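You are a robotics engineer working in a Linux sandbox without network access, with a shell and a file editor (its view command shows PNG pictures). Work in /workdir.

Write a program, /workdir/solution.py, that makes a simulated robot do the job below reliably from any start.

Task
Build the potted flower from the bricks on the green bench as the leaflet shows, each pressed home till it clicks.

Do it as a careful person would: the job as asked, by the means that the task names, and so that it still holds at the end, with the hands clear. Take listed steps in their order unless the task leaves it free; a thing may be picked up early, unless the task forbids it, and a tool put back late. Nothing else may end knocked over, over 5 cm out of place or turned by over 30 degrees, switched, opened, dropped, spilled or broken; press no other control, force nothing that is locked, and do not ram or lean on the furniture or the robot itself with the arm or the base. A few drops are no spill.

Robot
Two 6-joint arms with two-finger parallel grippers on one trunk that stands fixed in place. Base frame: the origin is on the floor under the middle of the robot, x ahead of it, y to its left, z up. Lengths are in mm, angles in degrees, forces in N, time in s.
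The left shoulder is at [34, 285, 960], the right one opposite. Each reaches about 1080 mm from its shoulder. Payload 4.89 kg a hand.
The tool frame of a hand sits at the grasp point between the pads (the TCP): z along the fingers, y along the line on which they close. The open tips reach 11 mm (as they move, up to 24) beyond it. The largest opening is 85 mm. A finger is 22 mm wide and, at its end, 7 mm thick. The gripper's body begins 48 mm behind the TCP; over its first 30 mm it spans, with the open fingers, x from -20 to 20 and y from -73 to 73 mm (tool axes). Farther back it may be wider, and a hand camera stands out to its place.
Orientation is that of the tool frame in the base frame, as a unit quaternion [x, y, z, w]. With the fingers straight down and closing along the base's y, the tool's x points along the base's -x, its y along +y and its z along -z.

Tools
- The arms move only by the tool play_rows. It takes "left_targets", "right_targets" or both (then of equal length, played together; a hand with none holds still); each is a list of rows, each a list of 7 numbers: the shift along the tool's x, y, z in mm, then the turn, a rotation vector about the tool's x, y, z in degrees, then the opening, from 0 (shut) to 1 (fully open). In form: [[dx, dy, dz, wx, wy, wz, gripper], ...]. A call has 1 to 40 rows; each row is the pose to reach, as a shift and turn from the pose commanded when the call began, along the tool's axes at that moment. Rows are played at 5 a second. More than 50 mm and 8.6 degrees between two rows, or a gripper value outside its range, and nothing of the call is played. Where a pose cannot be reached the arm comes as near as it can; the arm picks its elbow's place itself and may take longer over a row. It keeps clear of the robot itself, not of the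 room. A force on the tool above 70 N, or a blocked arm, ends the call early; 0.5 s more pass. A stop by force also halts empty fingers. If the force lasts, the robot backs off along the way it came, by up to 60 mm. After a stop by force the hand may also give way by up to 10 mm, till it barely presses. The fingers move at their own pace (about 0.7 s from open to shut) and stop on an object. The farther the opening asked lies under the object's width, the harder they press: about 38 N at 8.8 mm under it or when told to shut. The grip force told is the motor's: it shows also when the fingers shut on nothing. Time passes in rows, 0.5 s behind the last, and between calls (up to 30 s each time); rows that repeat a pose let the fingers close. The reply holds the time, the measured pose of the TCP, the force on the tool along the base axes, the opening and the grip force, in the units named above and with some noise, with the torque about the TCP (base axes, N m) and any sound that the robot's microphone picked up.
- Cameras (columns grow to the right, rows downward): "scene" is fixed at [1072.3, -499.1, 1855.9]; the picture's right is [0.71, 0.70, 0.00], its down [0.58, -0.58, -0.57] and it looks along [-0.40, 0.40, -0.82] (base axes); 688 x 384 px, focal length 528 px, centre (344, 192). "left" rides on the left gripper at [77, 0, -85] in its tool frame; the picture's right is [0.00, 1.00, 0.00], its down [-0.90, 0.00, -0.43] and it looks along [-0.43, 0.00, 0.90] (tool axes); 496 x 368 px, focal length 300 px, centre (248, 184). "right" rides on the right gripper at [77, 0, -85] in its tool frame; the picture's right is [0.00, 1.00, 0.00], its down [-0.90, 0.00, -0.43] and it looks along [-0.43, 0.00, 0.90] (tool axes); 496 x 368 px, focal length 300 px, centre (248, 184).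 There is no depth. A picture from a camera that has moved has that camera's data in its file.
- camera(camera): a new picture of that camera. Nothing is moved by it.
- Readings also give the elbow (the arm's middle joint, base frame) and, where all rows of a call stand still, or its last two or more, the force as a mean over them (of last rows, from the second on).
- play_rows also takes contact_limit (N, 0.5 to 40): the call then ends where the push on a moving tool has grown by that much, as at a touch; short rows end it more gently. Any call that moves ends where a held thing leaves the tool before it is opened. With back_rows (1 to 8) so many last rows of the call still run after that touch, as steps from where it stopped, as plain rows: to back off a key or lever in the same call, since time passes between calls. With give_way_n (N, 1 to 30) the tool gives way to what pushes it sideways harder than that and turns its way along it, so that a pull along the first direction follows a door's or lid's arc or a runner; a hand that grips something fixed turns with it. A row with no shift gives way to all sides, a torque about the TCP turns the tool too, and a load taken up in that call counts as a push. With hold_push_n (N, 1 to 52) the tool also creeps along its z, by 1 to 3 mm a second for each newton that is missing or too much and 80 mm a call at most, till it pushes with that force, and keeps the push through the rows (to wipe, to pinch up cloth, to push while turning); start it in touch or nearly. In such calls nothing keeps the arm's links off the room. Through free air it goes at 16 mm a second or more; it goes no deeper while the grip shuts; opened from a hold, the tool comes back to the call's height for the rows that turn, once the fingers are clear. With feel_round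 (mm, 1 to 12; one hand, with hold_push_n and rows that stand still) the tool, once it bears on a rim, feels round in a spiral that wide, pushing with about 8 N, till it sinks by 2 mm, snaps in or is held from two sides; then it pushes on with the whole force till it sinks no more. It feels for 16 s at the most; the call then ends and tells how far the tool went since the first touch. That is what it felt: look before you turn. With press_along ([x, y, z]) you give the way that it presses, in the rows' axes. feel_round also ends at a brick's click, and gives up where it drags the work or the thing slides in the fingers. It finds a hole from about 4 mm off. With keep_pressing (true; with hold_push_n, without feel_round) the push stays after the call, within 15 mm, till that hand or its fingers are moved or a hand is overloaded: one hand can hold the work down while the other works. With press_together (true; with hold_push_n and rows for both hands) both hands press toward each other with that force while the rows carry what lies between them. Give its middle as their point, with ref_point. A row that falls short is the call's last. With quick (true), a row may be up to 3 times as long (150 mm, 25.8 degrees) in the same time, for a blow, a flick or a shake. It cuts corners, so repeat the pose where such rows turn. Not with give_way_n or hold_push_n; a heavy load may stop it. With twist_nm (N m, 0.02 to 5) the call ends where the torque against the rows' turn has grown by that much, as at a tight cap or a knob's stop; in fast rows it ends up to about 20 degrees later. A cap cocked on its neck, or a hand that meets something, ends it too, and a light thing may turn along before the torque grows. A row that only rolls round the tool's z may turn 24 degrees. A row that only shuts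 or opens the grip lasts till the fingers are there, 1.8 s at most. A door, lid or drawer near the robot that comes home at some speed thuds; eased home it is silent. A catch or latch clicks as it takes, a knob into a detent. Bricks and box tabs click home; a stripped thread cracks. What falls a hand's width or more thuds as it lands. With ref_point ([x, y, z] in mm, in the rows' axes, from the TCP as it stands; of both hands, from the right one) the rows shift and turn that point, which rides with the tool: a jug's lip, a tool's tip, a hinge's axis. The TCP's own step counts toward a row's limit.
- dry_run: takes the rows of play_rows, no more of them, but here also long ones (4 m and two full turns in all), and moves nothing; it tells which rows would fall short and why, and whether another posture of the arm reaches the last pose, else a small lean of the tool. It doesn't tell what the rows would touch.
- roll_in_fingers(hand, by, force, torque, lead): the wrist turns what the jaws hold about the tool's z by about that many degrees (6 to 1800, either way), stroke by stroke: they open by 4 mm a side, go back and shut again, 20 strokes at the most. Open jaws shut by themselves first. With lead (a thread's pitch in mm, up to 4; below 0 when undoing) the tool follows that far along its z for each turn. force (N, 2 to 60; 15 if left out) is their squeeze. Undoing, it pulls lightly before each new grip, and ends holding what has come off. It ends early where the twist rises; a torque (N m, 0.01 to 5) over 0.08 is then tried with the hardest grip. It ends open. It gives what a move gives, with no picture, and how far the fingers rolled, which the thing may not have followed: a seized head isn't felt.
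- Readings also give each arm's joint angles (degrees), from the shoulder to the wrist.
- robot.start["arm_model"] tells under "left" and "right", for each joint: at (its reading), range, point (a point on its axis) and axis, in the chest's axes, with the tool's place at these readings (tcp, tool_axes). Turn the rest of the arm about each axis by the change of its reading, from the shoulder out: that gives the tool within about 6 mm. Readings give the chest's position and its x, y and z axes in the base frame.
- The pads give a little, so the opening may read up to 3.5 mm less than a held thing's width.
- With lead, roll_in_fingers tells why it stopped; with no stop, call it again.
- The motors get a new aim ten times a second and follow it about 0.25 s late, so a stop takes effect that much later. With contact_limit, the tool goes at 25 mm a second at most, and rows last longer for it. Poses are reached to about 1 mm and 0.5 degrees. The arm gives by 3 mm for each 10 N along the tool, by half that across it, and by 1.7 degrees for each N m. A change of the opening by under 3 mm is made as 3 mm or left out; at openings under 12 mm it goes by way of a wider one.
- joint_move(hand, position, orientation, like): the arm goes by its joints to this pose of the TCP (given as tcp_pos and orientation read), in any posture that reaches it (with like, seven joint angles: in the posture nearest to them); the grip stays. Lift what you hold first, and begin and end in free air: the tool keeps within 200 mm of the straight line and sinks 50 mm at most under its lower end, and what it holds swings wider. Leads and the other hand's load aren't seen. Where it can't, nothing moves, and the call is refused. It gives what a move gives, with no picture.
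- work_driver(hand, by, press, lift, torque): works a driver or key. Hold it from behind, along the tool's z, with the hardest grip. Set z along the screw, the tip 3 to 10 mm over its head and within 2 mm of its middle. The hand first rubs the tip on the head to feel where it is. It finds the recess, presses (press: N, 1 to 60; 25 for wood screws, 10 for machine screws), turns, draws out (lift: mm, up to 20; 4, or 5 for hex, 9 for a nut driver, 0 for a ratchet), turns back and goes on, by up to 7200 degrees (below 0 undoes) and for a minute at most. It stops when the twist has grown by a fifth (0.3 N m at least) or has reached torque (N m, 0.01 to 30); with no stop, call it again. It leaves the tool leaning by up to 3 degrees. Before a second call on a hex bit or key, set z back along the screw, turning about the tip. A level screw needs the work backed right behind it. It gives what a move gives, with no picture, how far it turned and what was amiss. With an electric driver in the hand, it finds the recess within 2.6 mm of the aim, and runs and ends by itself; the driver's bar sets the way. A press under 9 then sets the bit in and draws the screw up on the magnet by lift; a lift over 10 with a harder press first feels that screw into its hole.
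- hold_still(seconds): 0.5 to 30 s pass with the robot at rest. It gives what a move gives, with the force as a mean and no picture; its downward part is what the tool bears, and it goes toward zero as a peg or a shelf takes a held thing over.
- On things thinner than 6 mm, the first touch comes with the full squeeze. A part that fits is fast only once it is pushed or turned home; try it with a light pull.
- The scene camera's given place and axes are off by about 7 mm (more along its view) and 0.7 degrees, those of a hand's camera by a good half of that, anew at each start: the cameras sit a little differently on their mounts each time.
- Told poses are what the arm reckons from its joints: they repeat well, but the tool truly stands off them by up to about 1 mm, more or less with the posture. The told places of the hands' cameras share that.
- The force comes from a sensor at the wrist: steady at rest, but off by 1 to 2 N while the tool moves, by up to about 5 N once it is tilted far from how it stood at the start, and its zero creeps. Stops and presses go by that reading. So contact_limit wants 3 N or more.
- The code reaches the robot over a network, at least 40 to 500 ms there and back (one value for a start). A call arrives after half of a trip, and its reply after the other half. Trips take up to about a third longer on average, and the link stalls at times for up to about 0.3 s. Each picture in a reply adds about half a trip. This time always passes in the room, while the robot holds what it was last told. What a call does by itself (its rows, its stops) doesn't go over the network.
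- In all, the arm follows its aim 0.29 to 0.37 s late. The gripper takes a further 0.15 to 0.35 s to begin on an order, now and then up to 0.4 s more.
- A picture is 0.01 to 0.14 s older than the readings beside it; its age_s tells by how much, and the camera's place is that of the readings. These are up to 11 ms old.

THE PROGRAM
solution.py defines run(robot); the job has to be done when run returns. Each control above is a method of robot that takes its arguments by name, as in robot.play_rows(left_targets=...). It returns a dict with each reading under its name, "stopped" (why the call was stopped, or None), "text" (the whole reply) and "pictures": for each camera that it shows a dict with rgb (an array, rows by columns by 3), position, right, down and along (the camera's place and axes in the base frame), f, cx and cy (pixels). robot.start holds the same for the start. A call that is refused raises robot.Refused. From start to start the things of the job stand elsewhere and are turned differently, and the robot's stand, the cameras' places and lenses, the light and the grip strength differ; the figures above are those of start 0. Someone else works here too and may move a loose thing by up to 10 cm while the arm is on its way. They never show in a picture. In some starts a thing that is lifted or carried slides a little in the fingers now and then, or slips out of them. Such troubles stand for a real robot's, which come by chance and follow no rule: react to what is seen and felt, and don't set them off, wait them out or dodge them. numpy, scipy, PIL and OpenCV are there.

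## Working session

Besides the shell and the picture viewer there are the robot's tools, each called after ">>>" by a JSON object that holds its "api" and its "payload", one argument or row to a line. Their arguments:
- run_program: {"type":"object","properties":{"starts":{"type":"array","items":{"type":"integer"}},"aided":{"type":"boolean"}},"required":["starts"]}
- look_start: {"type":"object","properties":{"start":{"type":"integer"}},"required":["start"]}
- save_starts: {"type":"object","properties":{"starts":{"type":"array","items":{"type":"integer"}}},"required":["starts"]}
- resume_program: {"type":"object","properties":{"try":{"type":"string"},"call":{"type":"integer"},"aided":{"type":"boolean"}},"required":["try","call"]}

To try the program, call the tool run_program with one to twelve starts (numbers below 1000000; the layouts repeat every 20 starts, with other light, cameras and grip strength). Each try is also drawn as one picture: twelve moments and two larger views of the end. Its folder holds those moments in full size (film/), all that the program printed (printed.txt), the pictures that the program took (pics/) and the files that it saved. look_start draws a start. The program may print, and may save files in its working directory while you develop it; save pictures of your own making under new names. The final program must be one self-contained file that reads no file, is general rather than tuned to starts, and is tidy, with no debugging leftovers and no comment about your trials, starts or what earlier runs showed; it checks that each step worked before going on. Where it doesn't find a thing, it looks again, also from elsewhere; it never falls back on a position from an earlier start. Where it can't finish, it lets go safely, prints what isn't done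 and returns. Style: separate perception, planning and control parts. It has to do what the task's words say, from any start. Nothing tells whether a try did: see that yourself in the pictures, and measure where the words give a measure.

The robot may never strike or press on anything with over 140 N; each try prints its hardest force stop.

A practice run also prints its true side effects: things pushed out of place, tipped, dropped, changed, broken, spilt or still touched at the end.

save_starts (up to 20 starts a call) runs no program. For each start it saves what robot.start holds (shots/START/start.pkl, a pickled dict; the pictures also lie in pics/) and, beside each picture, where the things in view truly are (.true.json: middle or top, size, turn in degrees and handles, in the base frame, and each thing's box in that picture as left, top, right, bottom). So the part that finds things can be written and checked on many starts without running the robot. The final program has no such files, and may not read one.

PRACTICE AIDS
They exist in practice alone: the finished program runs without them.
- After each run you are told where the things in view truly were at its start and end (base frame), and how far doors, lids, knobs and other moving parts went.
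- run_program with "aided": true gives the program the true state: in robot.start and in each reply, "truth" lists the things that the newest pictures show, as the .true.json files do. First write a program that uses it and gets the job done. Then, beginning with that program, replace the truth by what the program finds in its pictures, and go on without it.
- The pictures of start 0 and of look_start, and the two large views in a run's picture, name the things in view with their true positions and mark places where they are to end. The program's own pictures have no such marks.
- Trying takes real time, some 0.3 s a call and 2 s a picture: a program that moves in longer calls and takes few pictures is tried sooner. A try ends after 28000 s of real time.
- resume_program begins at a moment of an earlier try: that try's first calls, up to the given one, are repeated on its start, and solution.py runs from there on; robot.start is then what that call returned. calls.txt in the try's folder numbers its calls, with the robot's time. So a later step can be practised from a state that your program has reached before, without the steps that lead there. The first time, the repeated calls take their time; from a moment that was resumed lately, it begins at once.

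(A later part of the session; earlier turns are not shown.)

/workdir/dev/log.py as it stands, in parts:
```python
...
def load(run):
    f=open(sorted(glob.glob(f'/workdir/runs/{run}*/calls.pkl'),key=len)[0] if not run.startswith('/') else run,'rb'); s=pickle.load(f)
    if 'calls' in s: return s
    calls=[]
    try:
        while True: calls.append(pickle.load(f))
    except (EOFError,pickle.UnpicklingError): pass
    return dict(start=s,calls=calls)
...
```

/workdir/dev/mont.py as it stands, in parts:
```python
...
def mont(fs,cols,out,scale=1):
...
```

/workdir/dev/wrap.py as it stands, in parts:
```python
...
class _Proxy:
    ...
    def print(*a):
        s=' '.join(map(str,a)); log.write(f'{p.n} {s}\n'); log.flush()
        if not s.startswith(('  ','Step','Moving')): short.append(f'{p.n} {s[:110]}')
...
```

```bash
cd /workdir; cat src/e_job.py; cat dev/wrap.py dev/x_flip.py
```

```text
# ======================================================================================================
# The job
# ======================================================================================================

HOVER = STUD_HEIGHT + 1.6
NUDGES = [(0, 0), (0, 0), (0.9, 0), (-0.9, 0), (0, 0.9), (0, -0.9)]
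MOST_LOOKS, MOST_TROUBLES, MOST_ROUNDS = 12, 10, 30


class Job:
    def __init__(self, robot):
        self.robot = robot
        self.top = Worktop()
        self.hands = {side: Hand(robot, side) for side in ARM_FOOT}
        self.hand = self.hands[BUILDER]
        self.held, self.held_width, self.held_is_seen = None, 0.0, False
        self.early_pictures = []
        self.failed_grasps, self.left_alone = [], []
        self.search_is_due = False

    # Moving and looking

    @property
    def room(self):
        return Room(self.top, self.hand.side)

    def route(self, goal, opening=None):
        return self.room.route(self.hand.pose, goal, max(self.hand.opening, opening or 0), self.held)

    def travel(self, goal, opening=None):
        way = self.route(goal, opening)
        if way is None:
            raise Trouble("there is no clear way to the next place")
        self.hand.follow(way, opening)

    def switch_to(self, side):
        if side != self.hand.side:
            self.travel(PARKING[self.hand.side])
            self.hand = self.hands[side]

    def look(self):
        view, in_hand = self.hand.view(), []
        if self.held:
            found = held_pose(view, self.held)
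            self.held_is_seen = found is not None
            self.held = Part(self.held.kind, found) if self.held_is_seen else self.held
            in_hand = moved([self.held], view.tool)
        self.top.take_in(view, in_hand)
        if self.early_pictures is not None:
            self.early_pictures.append((view.picture, view.opening))
        return view

    def look_from(self, tools):
        """Looks from the first of these poses that the builder can go to with room to spare; None if there is none."""
        self.switch_to(BUILDER)
        opening = None if self.held else FULL_OPENING
        for tool in tools[self.room.gap(tools, FULL_OPENING, self.held) > 15][:15]:
            way = self.route(tool, opening)
            if way:
                self.hand.follow(way, opening)
                return self.look()
        return None

    def overview(self):
        return View(self.robot.camera(camera="scene")["pictures"]["scene"])

    def examine(self, clue):
        """Looks closely, and from several sides if need be, at something that may be a missing part."""
        top, spot, eyes, outlines = self.top, clue.spot, [], []
        while len(eyes) < 4 and len(outlines) < 3:
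            view = self.look_from(close_ups(spot, self.hand.pose, eyes))
            if view is None or clue.colour not in [kind.colour for kind in top.missing()]:
                return
            eyes.append(view.camera[:3, 3])
            outline = top.outline_near(view, clue.colour, spot)
            if outline:
                outlines.append(outline)
                spot = meeting_point(outlines, top.spot_behind(view, outline.middle))
            elif not outlines:
                return
        if len(outlines) > 1:
            top.add_stray(outlines, clue.colour, spot)

    def search(self, is_found, lowest=0.0, clues_after=MOST_LOOKS):
        """Looks from one place after another till the test holds; tells whether it came to hold."""
        top, visited, examined = self.top, [], []
        for count in range(MOST_LOOKS):
            if is_found():
                return True
            wanted = [kind.colour for kind in top.missing()]
            clues = [clue for clue in top.clues if clue.colour in wanted and not any(
                clue.colour == old.colour and np.linalg.norm(clue.spot - old.spot) < 40 for old in examined)]
            if clues and count >= clues_after:
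                examined.append(clues[-1])
                top.clues = [clue for clue in top.clues if clue is not clues[-1]]
                self.examine(clues[-1])
                continue
            if len(visited) in (4, 8) and not self.held:
                self.switch_to(BUILDER)
                self.travel(PARKING[BUILDER])
                top.take_overview(self.overview())
            view = self.look_from(vantages(top, self.hand.pose, visited, lowest))
            if view is None:
                break
            visited.append(view.tool)
        return is_found()

    # Getting ready

    def prepare(self):
        top = self.top
        for hand in self.hands.values():
            hand.rise(max(0.0, top.height + ABOVE_LEAFLET + 90 - hand.height))
            hand.follow(glide(hand.side, hand.pose, PARKING[hand.side]), FULL_OPENING)
        overview = self.overview()
        top.note_bench(overview)
        if not self.search(lambda: self.place_leaflet(overview, 0.5 if len(self.early_pictures) < 4 else 0.25),
                           ABOVE_LEAFLET):
            print("The leaflet is nowhere in sight.")
        top.take_overview(overview)
        if not any(self.attempt(self.calibrate_camera) for _ in range(4)):
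            raise Trouble("the base plate could not be seen well enough")
        top.loose, top.clues, top.looked[:] = [], [], 0
        for view in self.early_views():
            top.take_in(view)
        self.attempt(lambda: self.search(lambda: not top.missing(), clues_after=3))
        if self.place_leaflet(overview, 0.25):
            if max(leaflet_share(view, top.leaflet) for view in self.early_views()) > 0.15:
                top.leaflet_margin = np.array([20.0, 7.0, 10.0])
        self.early_pictures = None
        orient_base(top)

    def early_views(self):
        return (View(picture, self.hand.camera_fix, opening) for picture, opening in self.early_pictures)

    def place_leaflet(self, overview, least_share):
        leaflet, share = find_leaflet([overview, *self.early_views()], self.top.height)
        if share > least_share:
            self.top.leaflet = leaflet
        return share > least_share

    def calibrate_camera(self):
        """Feels the bench's height, and learns from close views of the base plate how the camera sits."""
        top, hand, views = self.top, self.hand, []
        if self.search(lambda: top.base is not None):
            for tool in calibration_poses(top):
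                if self.route(tool, FULL_OPENING):
                    self.travel(tool, FULL_OPENING)
                    views.append(self.look())
            self.feel_bench()
            hand.camera_fix = calibrate(views, top.base)
        if hand.camera_fix is None:
            top.base, top.looked[:] = None, 0
            raise Trouble("the base plate does not show clearly")

    def feel_bench(self):
        top, hand = self.top, self.hand
        for spot in free_spots(top, 50, top.base[:3, 3])[:200]:
            tool = tool_pose(spot + (0, 0, tip_reach(0)), facing_yaw(BUILDER, spot))
            above = shifted(tool, (0, 0, LOOK_HEIGHT))
            if self.room.gap_from_above([tool], 0)[0] > 15 and self.route(above):
                self.travel(above, 0)
                if not hand.feel(shifted(tool, (0, 0, -LIFT))):
                    raise Trouble("the fingers did not meet the bench")
                top.set_height(hand.height - tip_reach(hand.opening))
                hand.rise(LOOK_HEIGHT)
                return
        raise Trouble("there is no bare spot to feel the bench on")

    # Taking parts and setting them down

    def pick(self, planned):
        """Takes a part, after a last look at it from close by."""
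        self.switch_to(planned.side)
        top, hand, kind = self.top, self.hand, planned.part.kind
        self.failed_grasps.append(planned.tool)
        self.travel(shifted(planned.tool, (0, 0, LOOK_HEIGHT)), planned.opening)
        view = self.look()
        grasp = regrasp(top, planned)
        if grasp is None:
            top.doubt(planned.part)
            raise Trouble(f"the {kind} is not as it was")
        top.loose.remove(grasp.part)
        top.add_clue(kind.colour, grasp.part.middle)
        self.lower_fingers(grasp, hand.as_seen_in(view, grasp.tool))
        hand.set_fingers(0)
        if not grasp.width - 4 < hand.opening < grasp.breadth + 3:
            hand.set_fingers(grasp.opening)
            raise Trouble(f"the fingers did not close on the {kind}")
        self.held, self.held_width = as_held(grasp), max(grasp.width, hand.opening)
        self.failed_grasps.pop()
        top.clues.pop()
        hand.rise(LIFT)

    def lower_fingers(self, grasp, tool):
        """Brings the open fingers down beside a part; for a low grip they feel for the bench."""
        hand = self.hand
        hand.move(shifted(tool, (0, 0, 24)), within=0.8)
        if fingertip_height(grasp.tool, grasp.width) < self.top.height + 2:
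            lengthening = (tip_reach(grasp.width) - tip_reach(hand.opening)) * -tool[2, 2]
            expected = tool[2, 3] - lengthening - (fingertip_height(grasp.tool, grasp.width) - self.top.height)
            if not hand.feel(shifted(tool, (0, 0, -7 - lengthening))) or abs(hand.height - expected) > 3.5:
                raise Trouble(f"the fingers did not reach the bench beside the {grasp.part.kind}")
            hand.move(shifted(tool, (0, 0, hand.height - expected)), within=0.4)
        elif hand.feel(tool):
            raise Trouble(f"a finger met something on the way down to the {grasp.part.kind}")

    def check_hold(self):
        if self.hand.opening < self.held_width - 7:
            raise Trouble(f"the {self.held.kind} is no longer in the fingers")

    def let_go(self):
        self.hand.set_fingers(self.held_width + OPENING_SPARE)
        self.held = None

    def find_landing(self):
        """The nearest place to set the held part down, with its studs as near to upright as the arm allows."""
        hand, held = self.hand, self.held
        for tilt, _ in [*righting_tilts(held), (0, 0)]:
            for tool in islice(landings(self.top, hand.side, held, self.held_width, hand.pose, tilt), 30):
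                if self.route(shifted(tool, (0, 0, LIFT))):
                    return tool
        raise Trouble(f"there is no place to put the {held.kind} down")

    def set_down(self, tool):
        """Sets the held part down on the bench with the tool about at this pose, or elsewhere if it is not free."""
        top, hand = self.top, self.hand
        for is_last in (False, False, True):
            spot = np.append(carry(tool, self.held.middle)[:2], top.height)
            self.travel(shifted(tool, (0, 0, LIFT)))
            self.look()
            tool = landing(self.held, self.held_width, spot, *yaw_and_tilt(tool))
            if is_last or self.room.gap_from_above([tool], self.held_width + OPENING_SPARE, self.held, 0)[0] > 1:
                hand.feel(shifted(tool, (0, 0, -8)))
                self.check_hold()
                if is_last or hand.height < tool[2, 3] + 4.5:
                    break
                hand.rise(LIFT)
            top.cluttered |= cells_near(spot, 25)
            tool = self.find_landing()
        part = moved([self.held], hand.pose)[0]
        self.let_go()
        top.hint(part.middle, 80)
        top.add_clue(part.kind.colour, part.middle)
        self.search_is_due = True
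        hand.rise(LOOK_HEIGHT)
        self.look()

    # Setting parts in

    def aim(self):
        """Brings the held part over its slot and looks; gives the tool's pose with the part pressed home."""
        top, hand = self.top, self.hand
        for _ in range(5):
            options = seatings(top, top.built, self.held, self.held_width)
            if not options:
                raise Trouble(f"the {self.held.kind} cannot be set in as it is held")
            turn, tool, _ = min(options, key=lambda option: awkwardness(*option[1:])
                                + turn_between(hand.pose, option[1]) / 150)
            self.travel(shifted(tool, (0, 0, LIFT)))
            view = self.look()
            if not self.held_is_seen or not is_held_square(self.held):
                raise Trouble(f"the {self.held.kind} has slid in the fingers")
            if top.plant_is_fresh:
                seated = seat_pose(view, top, moved([self.held], view.tool)) @ turn @ inverse(self.held.pose)
                if distance(seated, tool) < 8 and turn_between(seated, tool) < 5:
                    return hand.as_seen_in(view, seated)
            elif not self.search(lambda: top.plant_is_fresh):
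                break
        raise Trouble("the plant cannot be made out")

    def lower_onto_studs(self, seated):
        """Comes down beside any neighbour and closes up to it; tells whether the part then came to the studs."""
        hand, aside = self.hand, neighbour_clearance(self.top)
        hand.move(shifted(seated, aside + (0, 0, self.held.kind.top + 2 if aside.any() else HOVER + 8)))
        if hand.feel(shifted(seated, aside + (0, 0, HOVER))):
            return False
        hand.move(shifted(seated, (0, 0, HOVER)), within=0.25)
        return hand.feel(shifted(seated, (0, 0, -2)), 4)

    def press_with_fingertips(self, seated):
        """For a part that slides between the pads before it clicks: lets go of it and presses on its top."""
        hand, kind = self.hand, self.held.kind
        on_top = shifted(seated, carry(seated @ self.held.pose, (0, 0, kind.top + tip_reach(0))) - seated[:3, 3])
        self.let_go()
        hand.move(shifted(on_top, (0, 0, 14)))
        hand.set_fingers(0)
        if hand.feel(shifted(on_top, (0, 0, -2))):
            hand.press_home(on_top[2, 3], HOVER)
        return hand.height - on_top[2, 3] < 1.2

    def set_in(self):
        """Presses the held part home in the next slot."""
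        top, hand, kind = self.top, self.hand, self.held.kind
        for attempt, nudge in enumerate(NUDGES):
            seated = self.aim() @ pose((*nudge, 0))
            entry, clicks = STUD_HEIGHT - 0.35 + 0.15 * attempt, hand.clicks
            is_on_studs = self.lower_onto_studs(seated)
            first = hand.height - seated[2, 3]  # DEBUG
            self.check_hold()
            if is_on_studs and hand.clicks == clicks:
                hand.press_home(seated[2, 3], entry)
            print(f"   try {attempt} {is_on_studs} first {first:.1f} end {hand.height - seated[2, 3]:.1f} {hand.clicks - clicks}")  # DEBUG
            if hand.clicks > clicks:
                self.let_go()
                break
            if is_on_studs and hand.height - seated[2, 3] < entry:
                if not self.press_with_fingertips(seated):
                    raise Trouble(f"the {kind} does not go home")
                break
            hand.move(shifted(seated, (0, 0, LIFT)))
        else:
            raise Trouble(f"the {kind} does not find the studs")
        top.built += 1
        hand.move(shifted(seated, (0, 0, LOOK_HEIGHT)))
        self.confirm_last_part()
        print(f"Step {SLOTS[top.built - 1].step}: the {kind} is pressed home.")

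    def confirm_last_part(self):
        """Looks whether the newest part sits in its slot; counts it out again if views of the plant all deny that."""
        top, view, eyes, denials = self.top, self.look(), [], 0
        while view and len(eyes) < 3:
            match = judge(view, top.plant[-1:], top.plant[:-1])
            if top.plant_is_fresh and match.edges > 0.62 and match.colour > 0.45:
                return
            print("   unconfirmed", top.plant_is_fresh, np.round(match, 2))  # DEBUG
            denials += top.plant_is_fresh and match.edges < 0.5
            eyes.append(view.camera[:3, 3])
            view = len(eyes) < 3 and self.look_from(close_ups(top.plant[-1].middle, self.hand.pose, eyes))
        if denials > 1:
            top.hint(top.base[:3, 3], 130)
            top.built -= 1
            raise Trouble(f"the {SLOTS[top.built].kind} is not in its slot")

    # The order of work

    def transfer(self, parts):
        """Brings the first of these parts for which there is a way to where the builder can take it."""
        for part in parts:
            plan = plan_transfer(self.top, part, self.failed_grasps)
            if plan:
                print(f"Moving the {part.kind} to where it is easier to take.")
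                print("  ", plan.grasp.side, tuple(plan.grasp.style), part.middle.round(), part.pose[:3, 2].round(2), plan.landing[:3, 3].round(), np.round(yaw_and_tilt(plan.landing)))  # DEBUG
                self.pick(plan.grasp)
                self.set_down(plan.landing)
                self.left_alone = []
                return True
            self.left_alone.append(part.middle)
        return False

    def advance(self, may_tidy):
        """Does the next useful thing: looks for parts, brings an awkward one to hand, or sets one in."""
        top, kind = self.top, SLOTS[self.top.built].kind
        if self.search_is_due or not any(part.kind == kind for part in top.loose):
            self.search(lambda: not top.missing(), clues_after=0)
            self.search_is_due = False
        if may_tidy and self.transfer(part for part in top.loose if not is_handy(top, part, part) and not any(
                np.linalg.norm(part.middle - spot) < 10 for spot in self.left_alone)):
            return
        candidates = [part for part in top.loose if part.kind == kind]
        options = [(cost + discredit(grasp, self.failed_grasps), grasp) for part in candidates
                   for cost, grasp in direct_grasps(top, part, top.built, Room(top, BUILDER, part))]
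        if options:
            self.pick(min(options, key=lambda option: option[0])[1])
            self.set_in()
        elif not self.transfer(candidates + neighbours(top, candidates)):
            for part in candidates:
                top.doubt(part)
            top.looked *= 0.5
            raise Trouble(f"no {kind} can be taken")

    def recover(self):
        """Leaves the hand empty and in free air."""
        hand = self.hand
        hand.rest(1.0)
        if self.held and hand.opening < self.held_width - 7:
            print(f"The {self.held.kind} has slipped out of the fingers.")
            print("  ", hand.pose[:3, 3].round())  # DEBUG
            self.top.hint(hand.pose[:3, 3], 150)
            self.held = None
        if self.room.gap([hand.pose], hand.opening, self.held, 0)[0] < 20 or hand.height < self.top.height + 60:
            hand.rise(LIFT)
        if self.held:
            self.set_down(self.find_landing())

    def attempt(self, step):
        """Runs a step and tells whether it went without trouble; after trouble it clears up as far as it can."""
        for is_first, action in ((True, step), (False, self.recover), (False, self.recover), (False, self.recover)):
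            try:
                action()
                return is_first
            except Trouble as trouble:
                print(f"Trouble: {trouble}.")
                self.search_is_due = True
        if self.held:
            raise Trouble(f"the {self.held.kind} cannot be put down")
        return False

    def build(self):
        top = self.top
        self.prepare()
        while top.built < len(SLOTS):
            built, troubles = top.built, 0
            for count in range(MOST_ROUNDS):
                may_tidy = troubles < MOST_TROUBLES / 2 and count < MOST_ROUNDS / 2
                troubles += not self.attempt(lambda: self.advance(may_tidy))
                if top.built != built or troubles == MOST_TROUBLES:
                    break
            if top.built == built:
                raise Trouble(f"the {SLOTS[built].kind} of step {SLOTS[built].step} could not be set in")

    def withdraw(self):
        """Lets go of anything still held, as low as it will go, and takes the arm out of the way."""
        hand = self.hand
        if self.held:
            hand.feel(shifted(hand.pose, (0, 0, max(-115.0, self.top.height - hand.height))))
            self.let_go()
            hand.rise(LOOK_HEIGHT)
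        self.travel(PARKING[hand.side])


def run(robot):
    job = Job(robot)
    try:
        job.build()
        print("The potted flower is built.")
    except Trouble as trouble:
        left = ", ".join(f"{slot.kind} (step {slot.step})" for slot in SLOTS[job.top.built:])
        print(f"Not finished: {trouble}. Still to be set in: {left}.")
    try:
        job.withdraw()
    except Trouble as trouble:
        print(f"The arm could not be parked: {trouble}.")

# ---- development logger (not part of the final program)
import pickle as _pickle, time as _time, traceback as _tb, resource as _res, builtins as _b
_run=run
class _Proxy:
    def __init__(s,r):
        s._r=r; s.start=r.start; s.Refused=r.Refused; s.n=0; s.pics=0; s.f=open('calls.pkl','wb'); _pickle.dump(r.start,s.f)
    def __getattr__(s,n):
        f=getattr(s._r,n)
        def g(**kw):
            s.n+=1; s.pics+=n=='camera'
            try: r=f(**kw)
            except Exception as e:
                _pickle.dump((n,kw,{'refused':str(e)}),s.f); raise
            _pickle.dump((n,kw,r),s.f); s.f.flush()
            if 'leant' in r.get('text',''): print('!!!',[l for l in r['text'].split('\n') if 'leant' in l])
            return r
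        return g
def run(robot):
    global print
    p=_Proxy(robot); log=open('log.txt','w'); t=_time.time(); short=[]
    def print(*a):
        s=' '.join(map(str,a)); log.write(f'{p.n} {s}\n'); log.flush()
        if not s.startswith(('  ','Step','Moving')): short.append(f'{p.n} {s[:110]}')
    try: globals().get('experiment',_run)(p)
    except Exception: print('CRASH',_tb.format_exc()[-100:]); log.write(_tb.format_exc())
    finally:
        p.f.close(); log.close()
        _b.print('\n'.join(short[-4:]))
        _b.print(f'{len(short)} notes, {p.n} calls, {p.pics} pics, cpu {_time.process_time():.0f}s, real {_time.time()-t:.0f}s, rss {_res.getrusage(0).ru_maxrss//1024}MB')

def flip(job,part,turn):
    top=job.top; room=Room(top,'right',part)
    for t0 in ((-45,-30) if turn<100 else (-45,)):
        for g,gap in sorted(grasps(room,part,[Style(t0)]),key=lambda o:(o[0].width<40,-o[1])):
            held=as_held(g)
            for tool in islice(landings(top,'right',held,g.width,g.tool,t0+turn,part),30):
                up=moved([held],tool)[0].pose[2,2]
                if up<part.pose[2,2]-0.5 and room.route(shifted(g.tool,(0,0,30)),shifted(tool,(0,0,30)),g.width,held):
                    print('flip',part.kind,t0,g.width,part.middle.round(),tool[:3,3].round())
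                    job.pick(g); job.set_down(tool); return tool
    print('no flip for',part.kind)

def flips(job):
    top=job.top
    for kind,turn in ((HEART,90),(LONG_PETAL,90),(SOIL,116),(CAP,116),(LEAVES,116)):
        def go():
            part=min((p for p in top.loose if p.kind==kind),key=lambda p:abs(np.linalg.norm(p.middle-ARM_FOOT['right'])-650))
            for k in range(2 if turn==90 else 1):
                tool=flip(job,part,turn)
                if tool is None: return
                job.examine(Clue(kind.colour,np.append(tool[:2,3],750)))
                near=[p for p in top.loose if p.kind==kind and np.linalg.norm(p.middle[:2]-tool[:2,3])<80]
                print('after',[(p.middle.round(),p.pose[:3,2].round(2)) for p in near])
                if not near: return
                part=near[0]
            job.look_from(close_ups(part.middle,job.hand.pose,[]))
        job.attempt(go)

def experiment(robot):
    base=[t for t in robot.start['truth'] if 'base plate' in t['name']][0]['centre']
    if base[1]>-200: return _run(robot)
    job=Job(robot); job.prepare(); flips(job)
```

>>> {"api": "run_program", "payload": {
  "starts": [11,0],
  "aided": true
}}

```text
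start 11: the program ran to its end; ended at 930 s after 180 calls; force stops 0; side effects: none; picture: runs/011_start11/film.png
truly, at the start (base frame, mm): blue base plate middle [550.0, -438.0, 745.0], turned 37.0 degrees; orange two-by-four brick middle [680.0, -434.0, 752.0], turned 47.0 degrees; orange two-by-four brick middle [390.0, -439.0, 752.0], turned -102.0 degrees; orange two-by-four brick middle [901.0, -613.0, 752.0], turned 152.0 degrees; orange two-by-four brick middle [521.0, -97.0, 752.0], turned 14.0 degrees; black two-by-four building plate middle [766.0, -768.0, 745.0], turned 134.0 degrees; black two-by-four building plate middle [585.0, -297.0, 745.0], turned -56.0 degrees; green two-by-two brick middle [369.0, -349.0, 752.0], turned 136.0 degrees; green two-by-six building plate middle [469.0, -221.0, 745.0], turned -19.0 degrees; green two-by-two brick middle [674.0, -295.0, 752.0], turned -98.0 degrees; red two-by-four brick middle [446.0, -376.0, 752.0], turned 111.0 degrees; yellow two-by-two brick middle [502.0, -309.0, 752.0], turned -46.0 degrees; red two-by-two brick middle [377.0, -239.0, 752.0], turned -27.0 degrees; red two-by-two brick middle [798.0, -447.0, 752.0], turned -138.0 degrees; red two-by-four brick middle [737.0, -559.0, 752.0], turned -17.0 degrees; white two-by-two building tile middle [648.0, -367.0, 743.0], turned -58.0 degrees
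truly, at the end (base frame, mm): 
155 after [(array([ 578., -299.,  746.]), array([0.01, 0.  , 1.  ]))]
157 no flip for white 2x2 tile
157 flip green 2x6 plate -45 31.8 [ 469. -221.  743.] [ 490. -219.  789.]
178 after [(array([ 488., -219.,  747.]), array([0., 0., 1.]))]
13 notes, 180 calls, 59 pics, cpu 1352s, real 1993s, rss 385MB

start 0: the program ran to its end; ended at 731 s after 280 calls; force stops 0; side effects: none; picture: runs/011_start0/film.png
truly, at the start (base frame, mm): blue base plate middle [598.0, -29.0, 745.0], turned 171.0 degrees; orange two-by-four brick middle [569.0, 161.0, 752.0], turned -108.0 degrees; orange two-by-four brick middle [248.0, 155.0, 752.0], turned -85.0 degrees; orange two-by-four brick middle [636.0, 95.0, 752.0], turned 97.0 degrees; orange two-by-four brick middle [468.0, -115.0, 752.0], turned 131.0 degrees; black two-by-four building plate middle [650.0, -147.0, 745.0], turned 79.0 degrees; green two-by-two brick middle [358.0, -36.0, 752.0], turned 169.0 degrees; green two-by-six building plate middle [320.0, 111.0, 745.0], turned 61.0 degrees; green two-by-two brick middle [485.0, 57.0, 752.0], turned -179.0 degrees; red two-by-four brick middle [739.0, -33.0, 752.0], turned -75.0 degrees; yellow two-by-two brick middle [464.0, 0.0, 752.0], turned -8.0 degrees; red two-by-two brick middle [404.0, 107.0, 752.0], turned 178.0 degrees; red two-by-two brick middle [773.0, 81.0, 752.0], turned -105.0 degrees; red two-by-four brick middle [707.0, 124.0, 752.0], turned 77.0 degrees; white two-by-two building tile middle [783.0, -138.0, 743.0], turned -135.0 degrees; brick leaflet middle [529.0, 321.0, 873.0], turned 0.0 degrees
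truly, at the end (base frame, mm): blue base plate middle [306.0, 27.0, 760.0], turned 38.0 degrees; orange two-by-four brick middle [297.0, 41.0, 772.0], turned 38.0 degrees; orange two-by-four brick middle [319.0, 39.0, 792.0], turned 128.0 degrees; orange two-by-four brick middle [293.0, 20.0, 793.0], turned -52.0 degrees; orange two-by-four brick middle [316.0, 16.0, 774.0], turned 37.0 degrees; black two-by-four building plate middle [296.0, 43.0, 804.0], turned 38.0 degrees; black two-by-four building plate middle [293.0, 21.0, 812.0], turned -52.0 degrees; green two-by-two brick middle [302.0, -49.0, 752.0], turned -171.0 degrees; green two-by-six building plate middle [320.0, 111.0, 745.0], turned 61.0 degrees; green two-by-two brick middle [488.0, 57.0, 752.0], turned -172.0 degrees; red two-by-four brick middle [739.0, -33.0, 752.0], turned -75.0 degrees; yellow two-by-two brick middle [474.0, -12.0, 752.0], turned -14.0 degrees; red two-by-two brick middle [425.0, 110.0, 752.0], turned 173.0 degrees; red two-by-two brick middle [773.0, 81.0, 752.0], turned -105.0 degrees; red two-by-four brick middle [707.0, 124.0, 752.0], turned 77.0 degrees; white two-by-two building tile middle [783.0, -138.0, 743.0], turned -135.0 degrees
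266 Trouble: the right arm fell short of its goal.
273 Trouble: the right arm fell short of its goal.
275 Trouble: the right arm fell short of its goal.
275 Not finished: the black 2x4 plate cannot be put down. Still to be set in: black 2x4 plate (step 4), black 2x4 
7 notes, 280 calls, 82 pics, cpu 305s, real 1093s, rss 362MB
```

```bash
cd /workdir; cat runs/011_start0/log.txt; echo; cat runs/011_start11/log.txt; cat runs/011_start0/printed.txt | head -20; cat dev/log.py
```

```text
42 Moving the orange 2x4 brick to where it is easier to take.
42    right (0, 0, -16, 0) [249. 156. 749.] [ 0. -0.  1.] [242. 104. 770.] [-265.    0.]
71    try 0 True first 3.7 end 0.9 1
74 Step 2: the orange 2x4 brick is pressed home.
91    try 0 True first 2.9 end -0.3 1
94 Step 2: the orange 2x4 brick is pressed home.
109    try 0 True first 4.2 end 3.2 1
112 Step 3: the orange 2x4 brick is pressed home.
129    try 0 True first 3.4 end 0.4 1
132 Step 3: the orange 2x4 brick is pressed home.
150    try 0 True first 5.6 end 4.0 0
177 Trouble: the plant cannot be made out.
179 Trouble: the right arm fell short of its goal.
232    try 0 False first 10.8 end 10.8 0
237    try 1 False first 9.3 end 9.3 0
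264 Trouble: the plant cannot be made out.
266 Trouble: the right arm fell short of its goal.
273 Trouble: the right arm fell short of its goal.
275 Trouble: the right arm fell short of its goal.
275 Not finished: the black 2x4 plate cannot be put down. Still to be set in: black 2x4 plate (step 4), black 2x4 plate (step 4), green 2x2 brick (step 5), green 2x6 plate (step 6), green 2x2 brick (step 7), red 2x4 brick (step 8), yellow 2x2 brick (step 9), red 2x2 brick (step 9), red 2x2 brick (step 9), red 2x4 brick (step 10), white 2x2 tile (step 11).

45 flip yellow 2x2 brick -45 31.8 [ 501. -309.  749.] [ 476. -315.  770.]
68 after [(array([ 479., -304.,  755.]), array([-0.23, -0.97, -0.  ]))]
68 flip yellow 2x2 brick -45 31.8 [ 479. -304.  755.] [ 477. -311.  768.]
88 after [(array([ 481., -300.,  753.]), array([ 0., -0., -1.]))]
90 flip red 2x4 brick -45 31.8 [ 737. -559.  749.] [ 735. -560.  786.]
112 after [(array([ 728., -558.,  771.]), array([ 0.96, -0.29, -0.  ]))]
112 flip red 2x4 brick -45 31.8 [ 728. -558.  771.] [ 740. -561.  768.]
132 after [(array([ 720., -557.,  755.]), array([-0.04, -0.12, -0.99]))]
134 flip black 2x4 plate -45 31.8 [ 584. -296.  743.] [ 584. -307.  775.]
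155 after [(array([ 578., -299.,  746.]), array([0.01, 0.  , 1.  ]))]
157 no flip for white 2x2 tile
157 flip green 2x6 plate -45 31.8 [ 469. -221.  743.] [ 490. -219.  789.]
178 after [(array([ 488., -219.,  747.]), array([0., 0., 1.]))]
266 Trouble: the right arm fell short of its goal.
273 Trouble: the right arm fell short of its goal.
275 Trouble: the right arm fell short of its goal.
275 Not finished: the black 2x4 plate cannot be put down. Still to be set in: black 2x4 plate (step 4), black 2x4 
7 notes, 280 calls, 82 pics, cpu 305s, real 1093s, rss 362MB
import sys,pickle,glob,numpy as np
from scipy.spatial.transform import Rotation as R
np.set_printoptions(suppress=True,precision=1,linewidth=200)
def load(run):
    f=open(sorted(glob.glob(f'/workdir/runs/{run}*/calls.pkl'),key=len)[0] if not run.startswith('/') else run,'rb'); s=pickle.load(f)
    if 'calls' in s: return s
    calls=[]
    try:
        while True: calls.append(pickle.load(f))
    except (EOFError,pickle.UnpicklingError): pass
    return dict(start=s,calls=calls)
def yt(q):
    M=R.from_quat(q).as_matrix(); return round(np.degrees(np.arctan2(M[1,1],M[0,1]))-90),round(np.degrees(np.arctan2(M[2,0],-M[2,2])))
def line(i,c):
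    n,kw,r=c
    if 'refused' in r: return f'{i} {n} REFUSED {r["refused"][:200]}'
    if n=='camera': return f'{i} camera {kw["camera"]}'
    side='left' if 'left_targets' in kw or kw.get('hand')=='left' else 'right'
    rows=kw.get(side+'_targets',[[0]*7])
    o={k:v for k,v in kw.items() if 'targets' not in k}
    if side+'_tcp_pos' not in r: return f'{i} {n} {r.get("text")[:300]}'
    return f"{i} t{r['time_s']:.0f} {n[:4]} {side[0]} n{len(rows)} g{rows[-1][6]*85:.0f} {o or ''} p{np.array(r[side+'_tcp_pos'])} {yt(r[side+'_orientation'])} F{np.array(r[side+'_contact_force'])} w{r[side+'_width']} {r.get('heard') or ''} {(r['stopped'] or '')[:70]}"
if __name__=='__main__':
    L=load(sys.argv[1]); a=int(sys.argv[2]) if len(sys.argv)>2 else 0; b=int(sys.argv[3]) if len(sys.argv)>3 else 10**6
    for i,c in enumerate(L['calls']):
        if a<=i<b: print(line(i,c))
```

View /workdir/runs/011_start0/film.png

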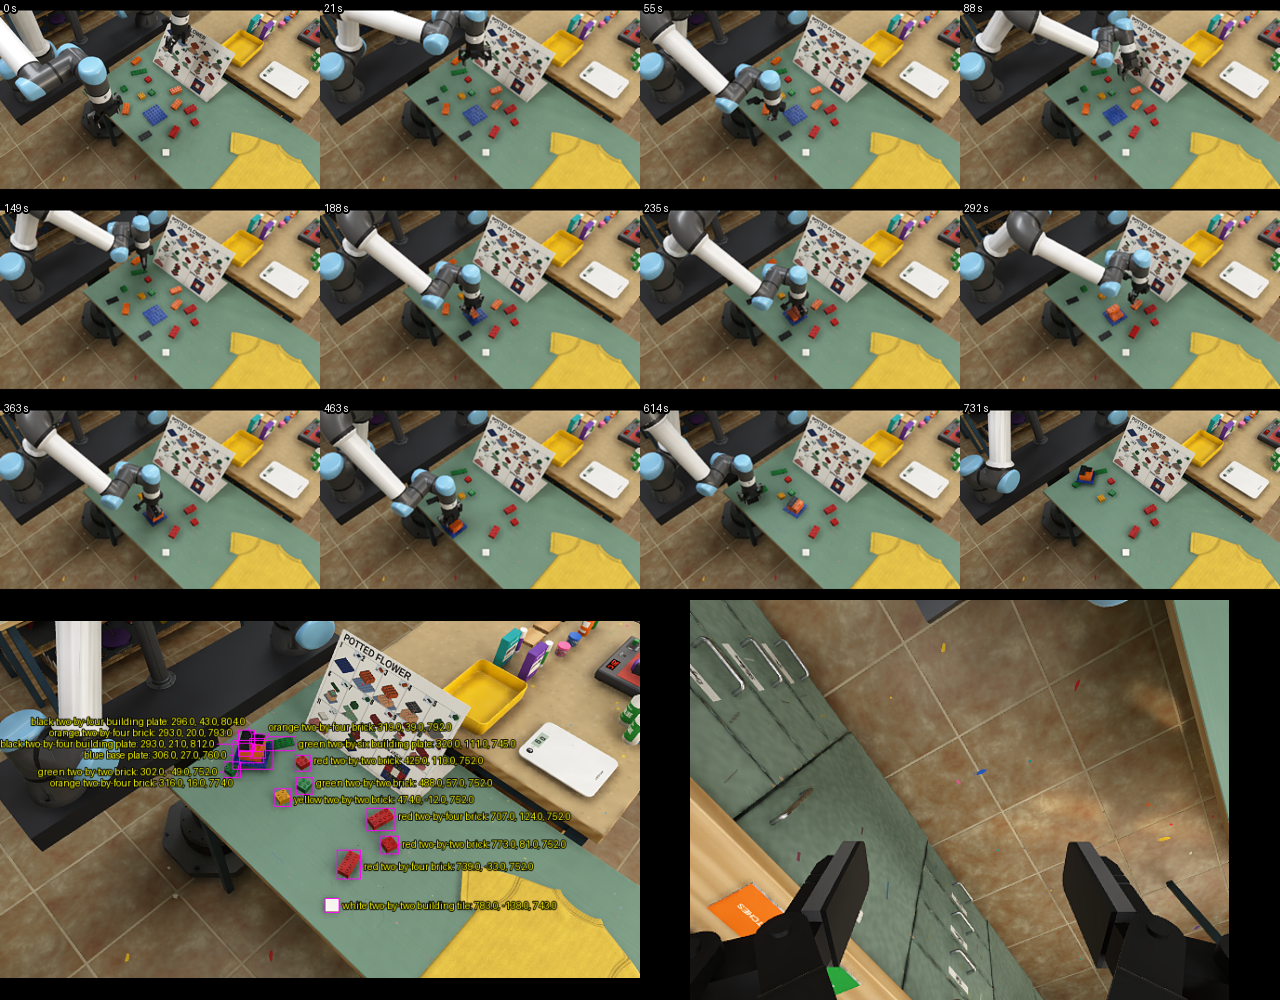

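```bash
cd /workdir; python3 dev/log.py 011_start0 95 182 | cut -c1-200
```

```text
95 camera right
96 t259 play r n5 g44  p[240.7 120.5 793.7] (-264, 0) F[-0.6  1.5 -0.5] w44.6  
97 t262 play r n9 g44 {'contact_limit': 5.0} p[240.2 120.1 769.7] (-264, 0) F[0.  0.5 0.1] w44.6  
98 t264 play r n3 g0  p[240.1 120.1 769.7] (-264, 0) F[0.  0.6 0.1] w31.7  
99 t266 play r n5 g0  p[240.  119.9 799.8] (-264, 0) F[-0.8  0.4 -0.8] w31.7  
100 t269 play r n13 g0  p[582.4 -26.7 825.2] (81, 0) F[-0.6  0.9 -0.8] w31.7  
101 camera right
102 t272 play r n3 g0  p[582.  -27.1 809.6] (81, 0) F[-0.4  1.1 -0.3] w31.7  
103 t274 play r n4 g0 {'contact_limit': 5.0} p[582.2 -27.7 800.5] (81, 0) F[-0.6  1.4  0.3] w31.7  
104 t275 play r n3 g0  p[582.2 -27.7 800.7] (81, 0) F[-0.7  1.3  0.2] w31.7  
105 t277 play r n3 g0  p[583.  -26.6 801.6] (81, 0) F[-0.6  0.7  0. ] w31.7  
106 t278 play r n4 g0 {'contact_limit': 4} p[582.3 -27.3 799.5] (81, 0) F[ 0.   0.  -0.5] w31.7  stopped in row 3 (right hand): the force on the tool changed by as muc
107 t280 play r n6 g0 {'hold_push_n': 8} p[582.7 -27.2 798.5] (81, 0) F[-2.7 -0.8  8.5] w31.7 click 
108 t282 play r n6 g0 {'hold_push_n': 1} p[582.8 -27.2 798.5] (81, 0) F[-0.7  0.   2.4] w31.7  
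109 t284 play r n3 g44  p[582.6 -27.3 797.5] (81, 0) F[-0.5  0.4 -0.7] w44.6  
110 t286 play r n6 g44  p[582.  -26.7 850.1] (81, 0) F[-1.1  1.  -1. ] w44.6  
111 camera right
112 t291 play r n13 g76  p[635.3  96.5 819.5] (7, 0) F[-0.4  0.   0.1] w76.6  
113 camera right
114 t294 play r n5 g76  p[635.4  94.7 788.7] (7, 0) F[ 0.   0.6 -0.1] w76.6  
115 t297 play r n10 g76 {'contact_limit': 5.0} p[635.6  95.  764.3] (7, 0) F[0.  0.8 0.4] w76.6  
116 t299 play r n3 g0  p[635.6  95.1 764.8] (7, 0) F[0.1 0.5 0.2] w63.7  
117 t301 play r n5 g0  p[636.2  95.4 794.5] (7, 0) F[-0.4  0.8 -0.4] w63.7  
118 t304 play r n9 g0  p[613.5 -31.6 819.2] (-9, 0) F[-0.2  0.1 -0.7] w63.7  
119 camera right
120 t306 play r n3 g0  p[616.  -32.5 816. ] (-9, 0) F[-0.7  1.1 -0.4] w63.7  
121 t309 play r n8 g0 {'contact_limit': 5.0} p[615.7 -32.3 795.2] (-9, 0) F[-0.4  0.7  0.4] w63.7  
122 t310 play r n3 g0  p[614.5 -32.3 796.2] (-9, 1) F[-0.3  0.4 -0.1] w63.7  
123 t312 play r n3 g0  p[614.6 -32.4 796. ] (-9, 0) F[-0.9  0.6 -0.6] w63.7  
124 t313 play r n4 g0 {'contact_limit': 4} p[614.7 -32.5 793.4] (-9, 0) F[-0.6  1.2 -0.5] w63.7  stopped in row 4 (right hand): the force on the tool changed by as muc
125 t316 play r n6 g0 {'hold_push_n': 8} p[615.1 -32.2 793.2] (-9, 0) F[-2.4  0.2  7.1] w63.7  
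126 t318 play r n6 g0 {'hold_push_n': 14} p[615.1 -32.1 793.1] (-9, 0) F[-3.5 -0.8 13.2] w63.7  
127 t320 play r n6 g0 {'hold_push_n': 21} p[615.3 -32.1 790.3] (-9, 0) F[-5.3 -1.8 20. ] w63.7 click 
128 t322 play r n6 g0 {'hold_push_n': 1} p[614.6 -32.5 790.4] (-9, 0) F[-0.9  0.3  3. ] w63.7  
129 t324 play r n3 g76  p[614.6 -32.7 789.4] (-9, 0) F[-0.2  1.1 -0.1] w76.6  
130 t326 play r n6 g76  p[614.7 -32.4 845.4] (-9, 0) F[-0.1  0.3 -0.4] w76.6  
131 camera right
132 t329 play r n7 g76  p[ 649.7 -146.5  813. ] (-11, 0) F[-0.3  0.4 -0.1] w76.6  
133 camera right
134 t332 play r n5 g76  p[ 649.7 -146.5  782.7] (-11, 0) F[-0.2  0.6  0. ] w76.6  
135 t336 play r n13 g76 {'contact_limit': 5.0} p[ 649.8 -147.4  754.3] (-11, 0) F[ 0.4 -0.2  1.1] w76.6  stopped in row 13 (right hand): the force on the tool changed by as mu
136 t337 play r n3 g76  p[ 649.6 -147.3  758.3] (-11, 0) F[ 0.   0.1 -0.5] w76.6  
137 t339 play r n3 g76  p[ 649.6 -147.6  759.3] (-11, 0) F[-0.2  0.1 -0.8] w76.6  
138 t341 play r n3 g0  p[ 649.2 -147.3  759.4] (-11, 0) F[ 0.3  0.2 -0.9] w63.7  
139 t343 play r n5 g0  p[ 649.3 -147.   789.4] (-11, 0) F[-0.4  0.6 -1.3] w63.7  
140 t348 play r n17 g0  p[597.  -45.5 833.4] (80, 0) F[-0.3  0.  -0.3] w63.7  
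141 camera right
142 t350 play r n3 g0  p[595.6 -45.3 817.2] (81, 0) F[-0.2  0.9 -0.7] w63.7  
143 t352 play r n4 g0 {'contact_limit': 5.0} p[596.4 -46.  810.6] (81, 0) F[-0.7 -0.2  2.7] w63.7  
144 t353 play r n3 g0  p[596.4 -46.  810.5] (81, 0) F[-1.4 -0.3  4. ] w63.7  
145 t355 play r n3 g0  p[596.1 -46.4 810.1] (81, -1) F[0.4 1.2 7.8] w63.7  
146 t356 play r n4 g0 {'contact_limit': 4} p[596.7 -46.6 809.1] (81, 0) F[-0.6  0.2 -1.4] w63.7  stopped in row 3 (right hand): the force on the tool changed by as muc
147 t358 play r n6 g0 {'hold_push_n': 8} p[596.1 -46.9 807.7] (81, 0) F[-2.8 -1.   8.7] w63.7  
148 t360 play r n6 g0 {'hold_push_n': 14} p[596.2 -46.9 807.5] (81, 0) F[-4.  -2.1 12.4] w63.7  
149 t362 play r n6 g0 {'hold_push_n': 1} p[596.2 -46.8 807.5] (81, 0) F[-1.9 -0.3  3.3] w63.7  
150 t364 play r n5 g0  p[596.  -45.5 832.6] (81, 0) F[-1.1  0.4 -1.1] w63.7  
151 t366 play r n3 g0  p[595.8 -45.5 833.3] (81, 0) F[-0.5  0.7 -1.9] w63.7  
152 camera right
153 t370 play r n9 g0  p[ 450.5  -29.4 1020.5] (75, 0) F[-0.8  0.  -1.4] w63.7  
154 camera right
155 t375 play r n8 g0  p[ 600.  -105.6 1019.3] (61, 0) F[-0.7  0.9 -1.3] w63.7  
156 camera right
157 t380 play r n11 g0  p[ 600.3  -29.7 1020.1] (6, 0) F[-0.2  0.  -1.4] w63.7  
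158 camera right
159 t385 play r n8 g0  p[ 525.6  121.  1019.5] (19, 0) F[-0.1  0.6 -1.2] w63.7  
160 camera right
161 t391 play r n12 g0  p[ 600.   119.7 1019.9] (-45, 0) F[-0.7  1.3 -1.2] w63.7  
162 camera right
163 t397 play r n13 g0  p[ 375.1  119.6 1019.7] (30, 0) F[-0.2  0.6 -0.8] w63.7  
164 camera right
165 t402 play r n8 g0  p[ 450.7  -29.3 1019.8] (15, 0) F[ 0.   1.7 -0.6] w63.7  
166 camera right
167 t406 play r n7 g0  p[ 299.9  -30.3 1019.7] (28, 0) F[-0.1  0.8 -0.9] w63.7  
168 camera right
169 t412 play r n13 g0  p[ 449.8  -29.2 1020.3] (-45, 0) F[-1.   0.7 -1.7] w63.7  
170 camera right
171 t416 play r n7 g0  p[ 600.5  -30.4 1019.2] (-54, 0) F[-0.4  0.6 -0.5] w63.7  
172 camera right
173 t420 play r n7 g0  p[674.9  45.  929.5] (-53, 0) F[-0.4  0.6 -0.9] w63.7  
174 camera right
175 t425 play r n10 g0  p[ 600.5 -180.3 1020.9] (-6, 0) F[-0.3  1.2 -1.2] w63.7  
176 camera right
177 t428 hold r n1 g0 {'seconds': 1.0} p[ 600.5 -180.3 1020.7] (-6, 0) F[-0.1  1.1 -1.2] w63.7  
178 t431 play r n10 g0  p[ 690.  -148.9  801.5] (-6, 0) F[-7.9 -1.  27. ] w63.7  
179 t433 hold r n1 g0 {'seconds': 1.0} p[ 690.1 -148.9  801.5] (-6, 0) F[-7.6 -0.5 27.1] w63.7  
180 t435 play r n3 g0  p[ 691.  -149.1  790.6] (-7, 0) F[-4.8  0.5 29.5] w63.7  
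181 camera right
```

```bash
cd /workdir; cat dev/common.py dev/replay.py dev/mont.py; ls runs/011_start0 runs/011_start0/film | head -40
```

```text
import pickle,json,sys,time,os
for _f in ('a_model','b_see','b_see2','b_see3','c_plan','d_control','e_job'):
    exec(compile(open(f'/workdir/src/{_f}.py').read(),f'/workdir/src/{_f}.py','exec'))
from mont import mont
np.set_printoptions(suppress=True,precision=2,linewidth=200)
NAMES={'blue base plate':BASE,'orange two-by-four brick':POT,'black two-by-four building plate':SOIL,'green two-by-two brick':STEM,'green two-by-six building plate':LEAVES,'red two-by-four brick':LONG_PETAL,'red two-by-two brick':SHORT_PETAL,'yellow two-by-two brick':HEART,'white two-by-two building tile':CAP}
def parts_of(truth): return [Part(NAMES[t['name']],level_pose(*t['centre'][:2],t['foot_top_z'][0],t['yaw'])) for t in truth if t['name'] in NAMES]
PAL=np.uint8([(255,0,255),(150,190,160),(128,128,128),(255,255,255),(0,0,0),(0,0,220),(0,128,255),(0,230,230),(0,120,0),(220,60,0)])
def lab(v):
    im=PAL[v.labels].copy(); im[~v.open_field]//=2; return im
def draw(v,groups,k=2,others=()):
    im=cv2.resize(np.uint8(v.rgb[...,::-1]),None,fx=k,fy=k,interpolation=cv2.INTER_CUBIC)
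    for g in groups:
        p,_,_=visible_edges(v,g,[o for o in others if o not in g]); u=v.project(p); u=u[v.look_up(v.open_field,u)]
        for x,y in (u*k).astype(int): im[y:y+1,x:x+1]=(255,255,0)
    return im
"""replay(run, source=None): runs a solution against a logged run as long as the calls agree."""
import sys,pickle,glob,time,numpy as np
sys.path.insert(0,'/workdir/dev')
from log import load,line
class Diverged(BaseException): pass
class Fake:
    class Refused(Exception): pass
    def __init__(s,L,stop=None): s.start=L['start']; s.calls=L['calls']; s.i=0; s.stop=stop
    def __getattr__(s,n):
        def g(**kw):
            if s.i>=len(s.calls) or s.i==s.stop: raise Diverged(f'end at {s.i}')
            name,k,r=s.calls[s.i]
            if name!=n or set(k)!=set(kw): raise Diverged(f'call {s.i}: {n} {list(kw)} vs {name} {list(k)}')
            for key in k:
                if 'targets' in key and np.abs(np.array(k[key][-1])-kw[key][-1]).max()>3: raise Diverged(f'call {s.i}: {kw[key][-1]} vs {k[key][-1]}')
            s.i+=1
            if 'refused' in r: raise s.Refused(r['refused'])
            return r
        return g
def module(run,source=None):
    path=source or glob.glob(f'/workdir/runs/{run}*/solution.py')[0]
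    code=open(path).read().split('# ---- development logger')[0]
    import types; m=types.ModuleType('sol'); sys.modules['sol']=m; exec(compile(code,path,'exec'),m.__dict__); return m
import sys,cv2,numpy as np,glob
def mont(fs,cols,out,scale=1):
    ims=[cv2.imread(f) if isinstance(f,str) else f for f in fs]
    ims=[cv2.resize(i,None,fx=scale,fy=scale,interpolation=cv2.INTER_CUBIC if scale>1 else cv2.INTER_AREA) for i in ims]
    H=max(i.shape[0] for i in ims);W=max(i.shape[1] for i in ims)
    ims=[np.pad(i,((0,H-i.shape[0]),(0,W-i.shape[1]),(0,0))) for i in ims]
    for i,f in zip(ims,fs):
        if isinstance(f,str): cv2.putText(i,f.split('/')[-1][:-4],(3,14),0,0.45,(0,255,255),1)
    while len(ims)%cols: ims.append(np.zeros_like(ims[0]))
    cv2.imwrite(out,np.vstack([np.hstack(ims[i:i+cols]) for i in range(0,len(ims),cols)]))
if __name__=='__main__':
    mont(sys.argv[3:],int(sys.argv[1]),'/tmp/m.png',float(sys.argv[2]))
runs/011_start0:
calls.pkl
calls.txt
film
film.png
log.txt
pics
printed.txt
solution.py

runs/011_start0/film:
00_0s.png
01_21s.png
02_55s.png
03_88s.png
04_149s.png
05_188s.png
06_235s.png
07_292s.png
08_363s.png
09_463s.png
10_614s.png
11_731s.png
```

```bash
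cd /workdir; cat > dev/show.py <<'E'
"""show.py RUN cols scale i j k ... : montage of the pictures of those camera calls -> /tmp/m.png"""
import sys,cv2,numpy as np
sys.path.insert(0,'/workdir/dev')
from log import load
from mont import mont
L=load(sys.argv[1]); ims=[]
for i in map(int,sys.argv[4:]):
    p=list(L['calls'][i][2]['pictures'].values())[0]; im=np.ascontiguousarray(np.uint8(p['rgb'])[...,::-1]); cv2.putText(im,str(i),(3,14),0,0.5,(0,255,255),1); ims.append(im)
mont(ims,int(sys.argv[2]),'/tmp/m.png',float(sys.argv[3]))
E
python3 dev/show.py 011_start0 2 1.5 131 133 141 152; python3 -c "
import sys; sys.path.insert(0,'dev')
from log import *
L=load('011_start0')
for i in (101,111,119,131,141,152,154):
    r=L['calls'][i][2]
    print(i,[(t['name'][:8],np.round(t['centre'],1).tolist(),round(t['yaw'],1)) for t in r.get('truth',[]) if abs(t['centre'][0]-598)<45 and abs(t['centre'][1]+29)<45 or 'black' in t['name']])
print(L['calls'][141][2]['truth'][0])
"
```

```text
101 [('blue bas', [598.0, -30.0, 745.0], 171.0), ('orange t', [595.0, -45.0, 758.0], 171.0), ('orange t', [582.0, -26.0, 807.0], -99.0), ('orange t', [601.0, -14.0, 758.0], 171.0), ('black tw', [650.0, -147.0, 745.0], 79.0), ('black tw', [371.0, -128.0, 745.0], -107.0)]
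111 [('blue bas', [599.0, -30.0, 745.0], 171.0), ('orange t', [596.0, -45.0, 758.0], 171.0), ('orange t', [583.0, -27.0, 781.0], -99.0), ('orange t', [601.0, -14.0, 758.0], 171.0), ('black tw', [650.0, -147.0, 745.0], 79.0), ('black tw', [371.0, -128.0, 745.0], -107.0)]
119 [('blue bas', [599.0, -30.0, 745.0], 171.0), ('orange t', [596.0, -45.0, 758.0], 171.0), ('orange t', [583.0, -27.0, 781.0], -99.0), ('orange t', [613.0, -32.0, 806.0], 81.0), ('orange t', [601.0, -14.0, 758.0], 171.0), ('black tw', [650.0, -147.0, 745.0], 79.0), ('black tw', [371.0, -128.0, 745.0], -107.0)]
131 [('blue bas', [599.0, -30.0, 745.0], 171.0), ('orange t', [596.0, -46.0, 758.0], 171.0), ('orange t', [583.0, -28.0, 781.0], -99.0), ('orange t', [615.0, -33.0, 777.0], 81.0), ('orange t', [601.0, -14.0, 758.0], 171.0), ('black tw', [650.0, -147.0, 745.0], 79.0), ('black tw', [371.0, -128.0, 745.0], -107.0)]
141 [('blue bas', [599.0, -30.0, 745.0], 171.0), ('orange t', [596.0, -46.0, 758.0], 171.0), ('orange t', [583.0, -28.0, 781.0], -99.0), ('orange t', [615.0, -33.0, 777.0], 81.0), ('orange t', [601.0, -14.0, 758.0], 171.0), ('black tw', [597.0, -45.0, 819.0], 170.0), ('black tw', [371.0, -128.0, 745.0], -107.0)]
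152 [('blue bas', [599.0, -30.0, 771.0], 171.0), ('orange t', [596.0, -46.0, 784.0], 171.0), ('orange t', [583.0, -27.0, 806.0], -99.0), ('orange t', [615.0, -32.0, 803.0], 81.0), ('orange t', [602.0, -14.0, 784.0], 171.0), ('black tw', [596.0, -45.0, 819.0], 171.0), ('black tw', [371.0, -128.0, 745.0], -107.0)]
154 [('black tw', [451.0, -29.0, 1007.0], 165.0), ('black tw', [371.0, -128.0, 745.0], -107.0)]
{'name': 'blue base plate', 'centre': [599.0, -30.0, 745.0], 'size': [96.0, 96.0, 11.0], 'yaw': 171.0, 'tilt': 0, 'foot_top_z': [740.0, 751.0]}
```

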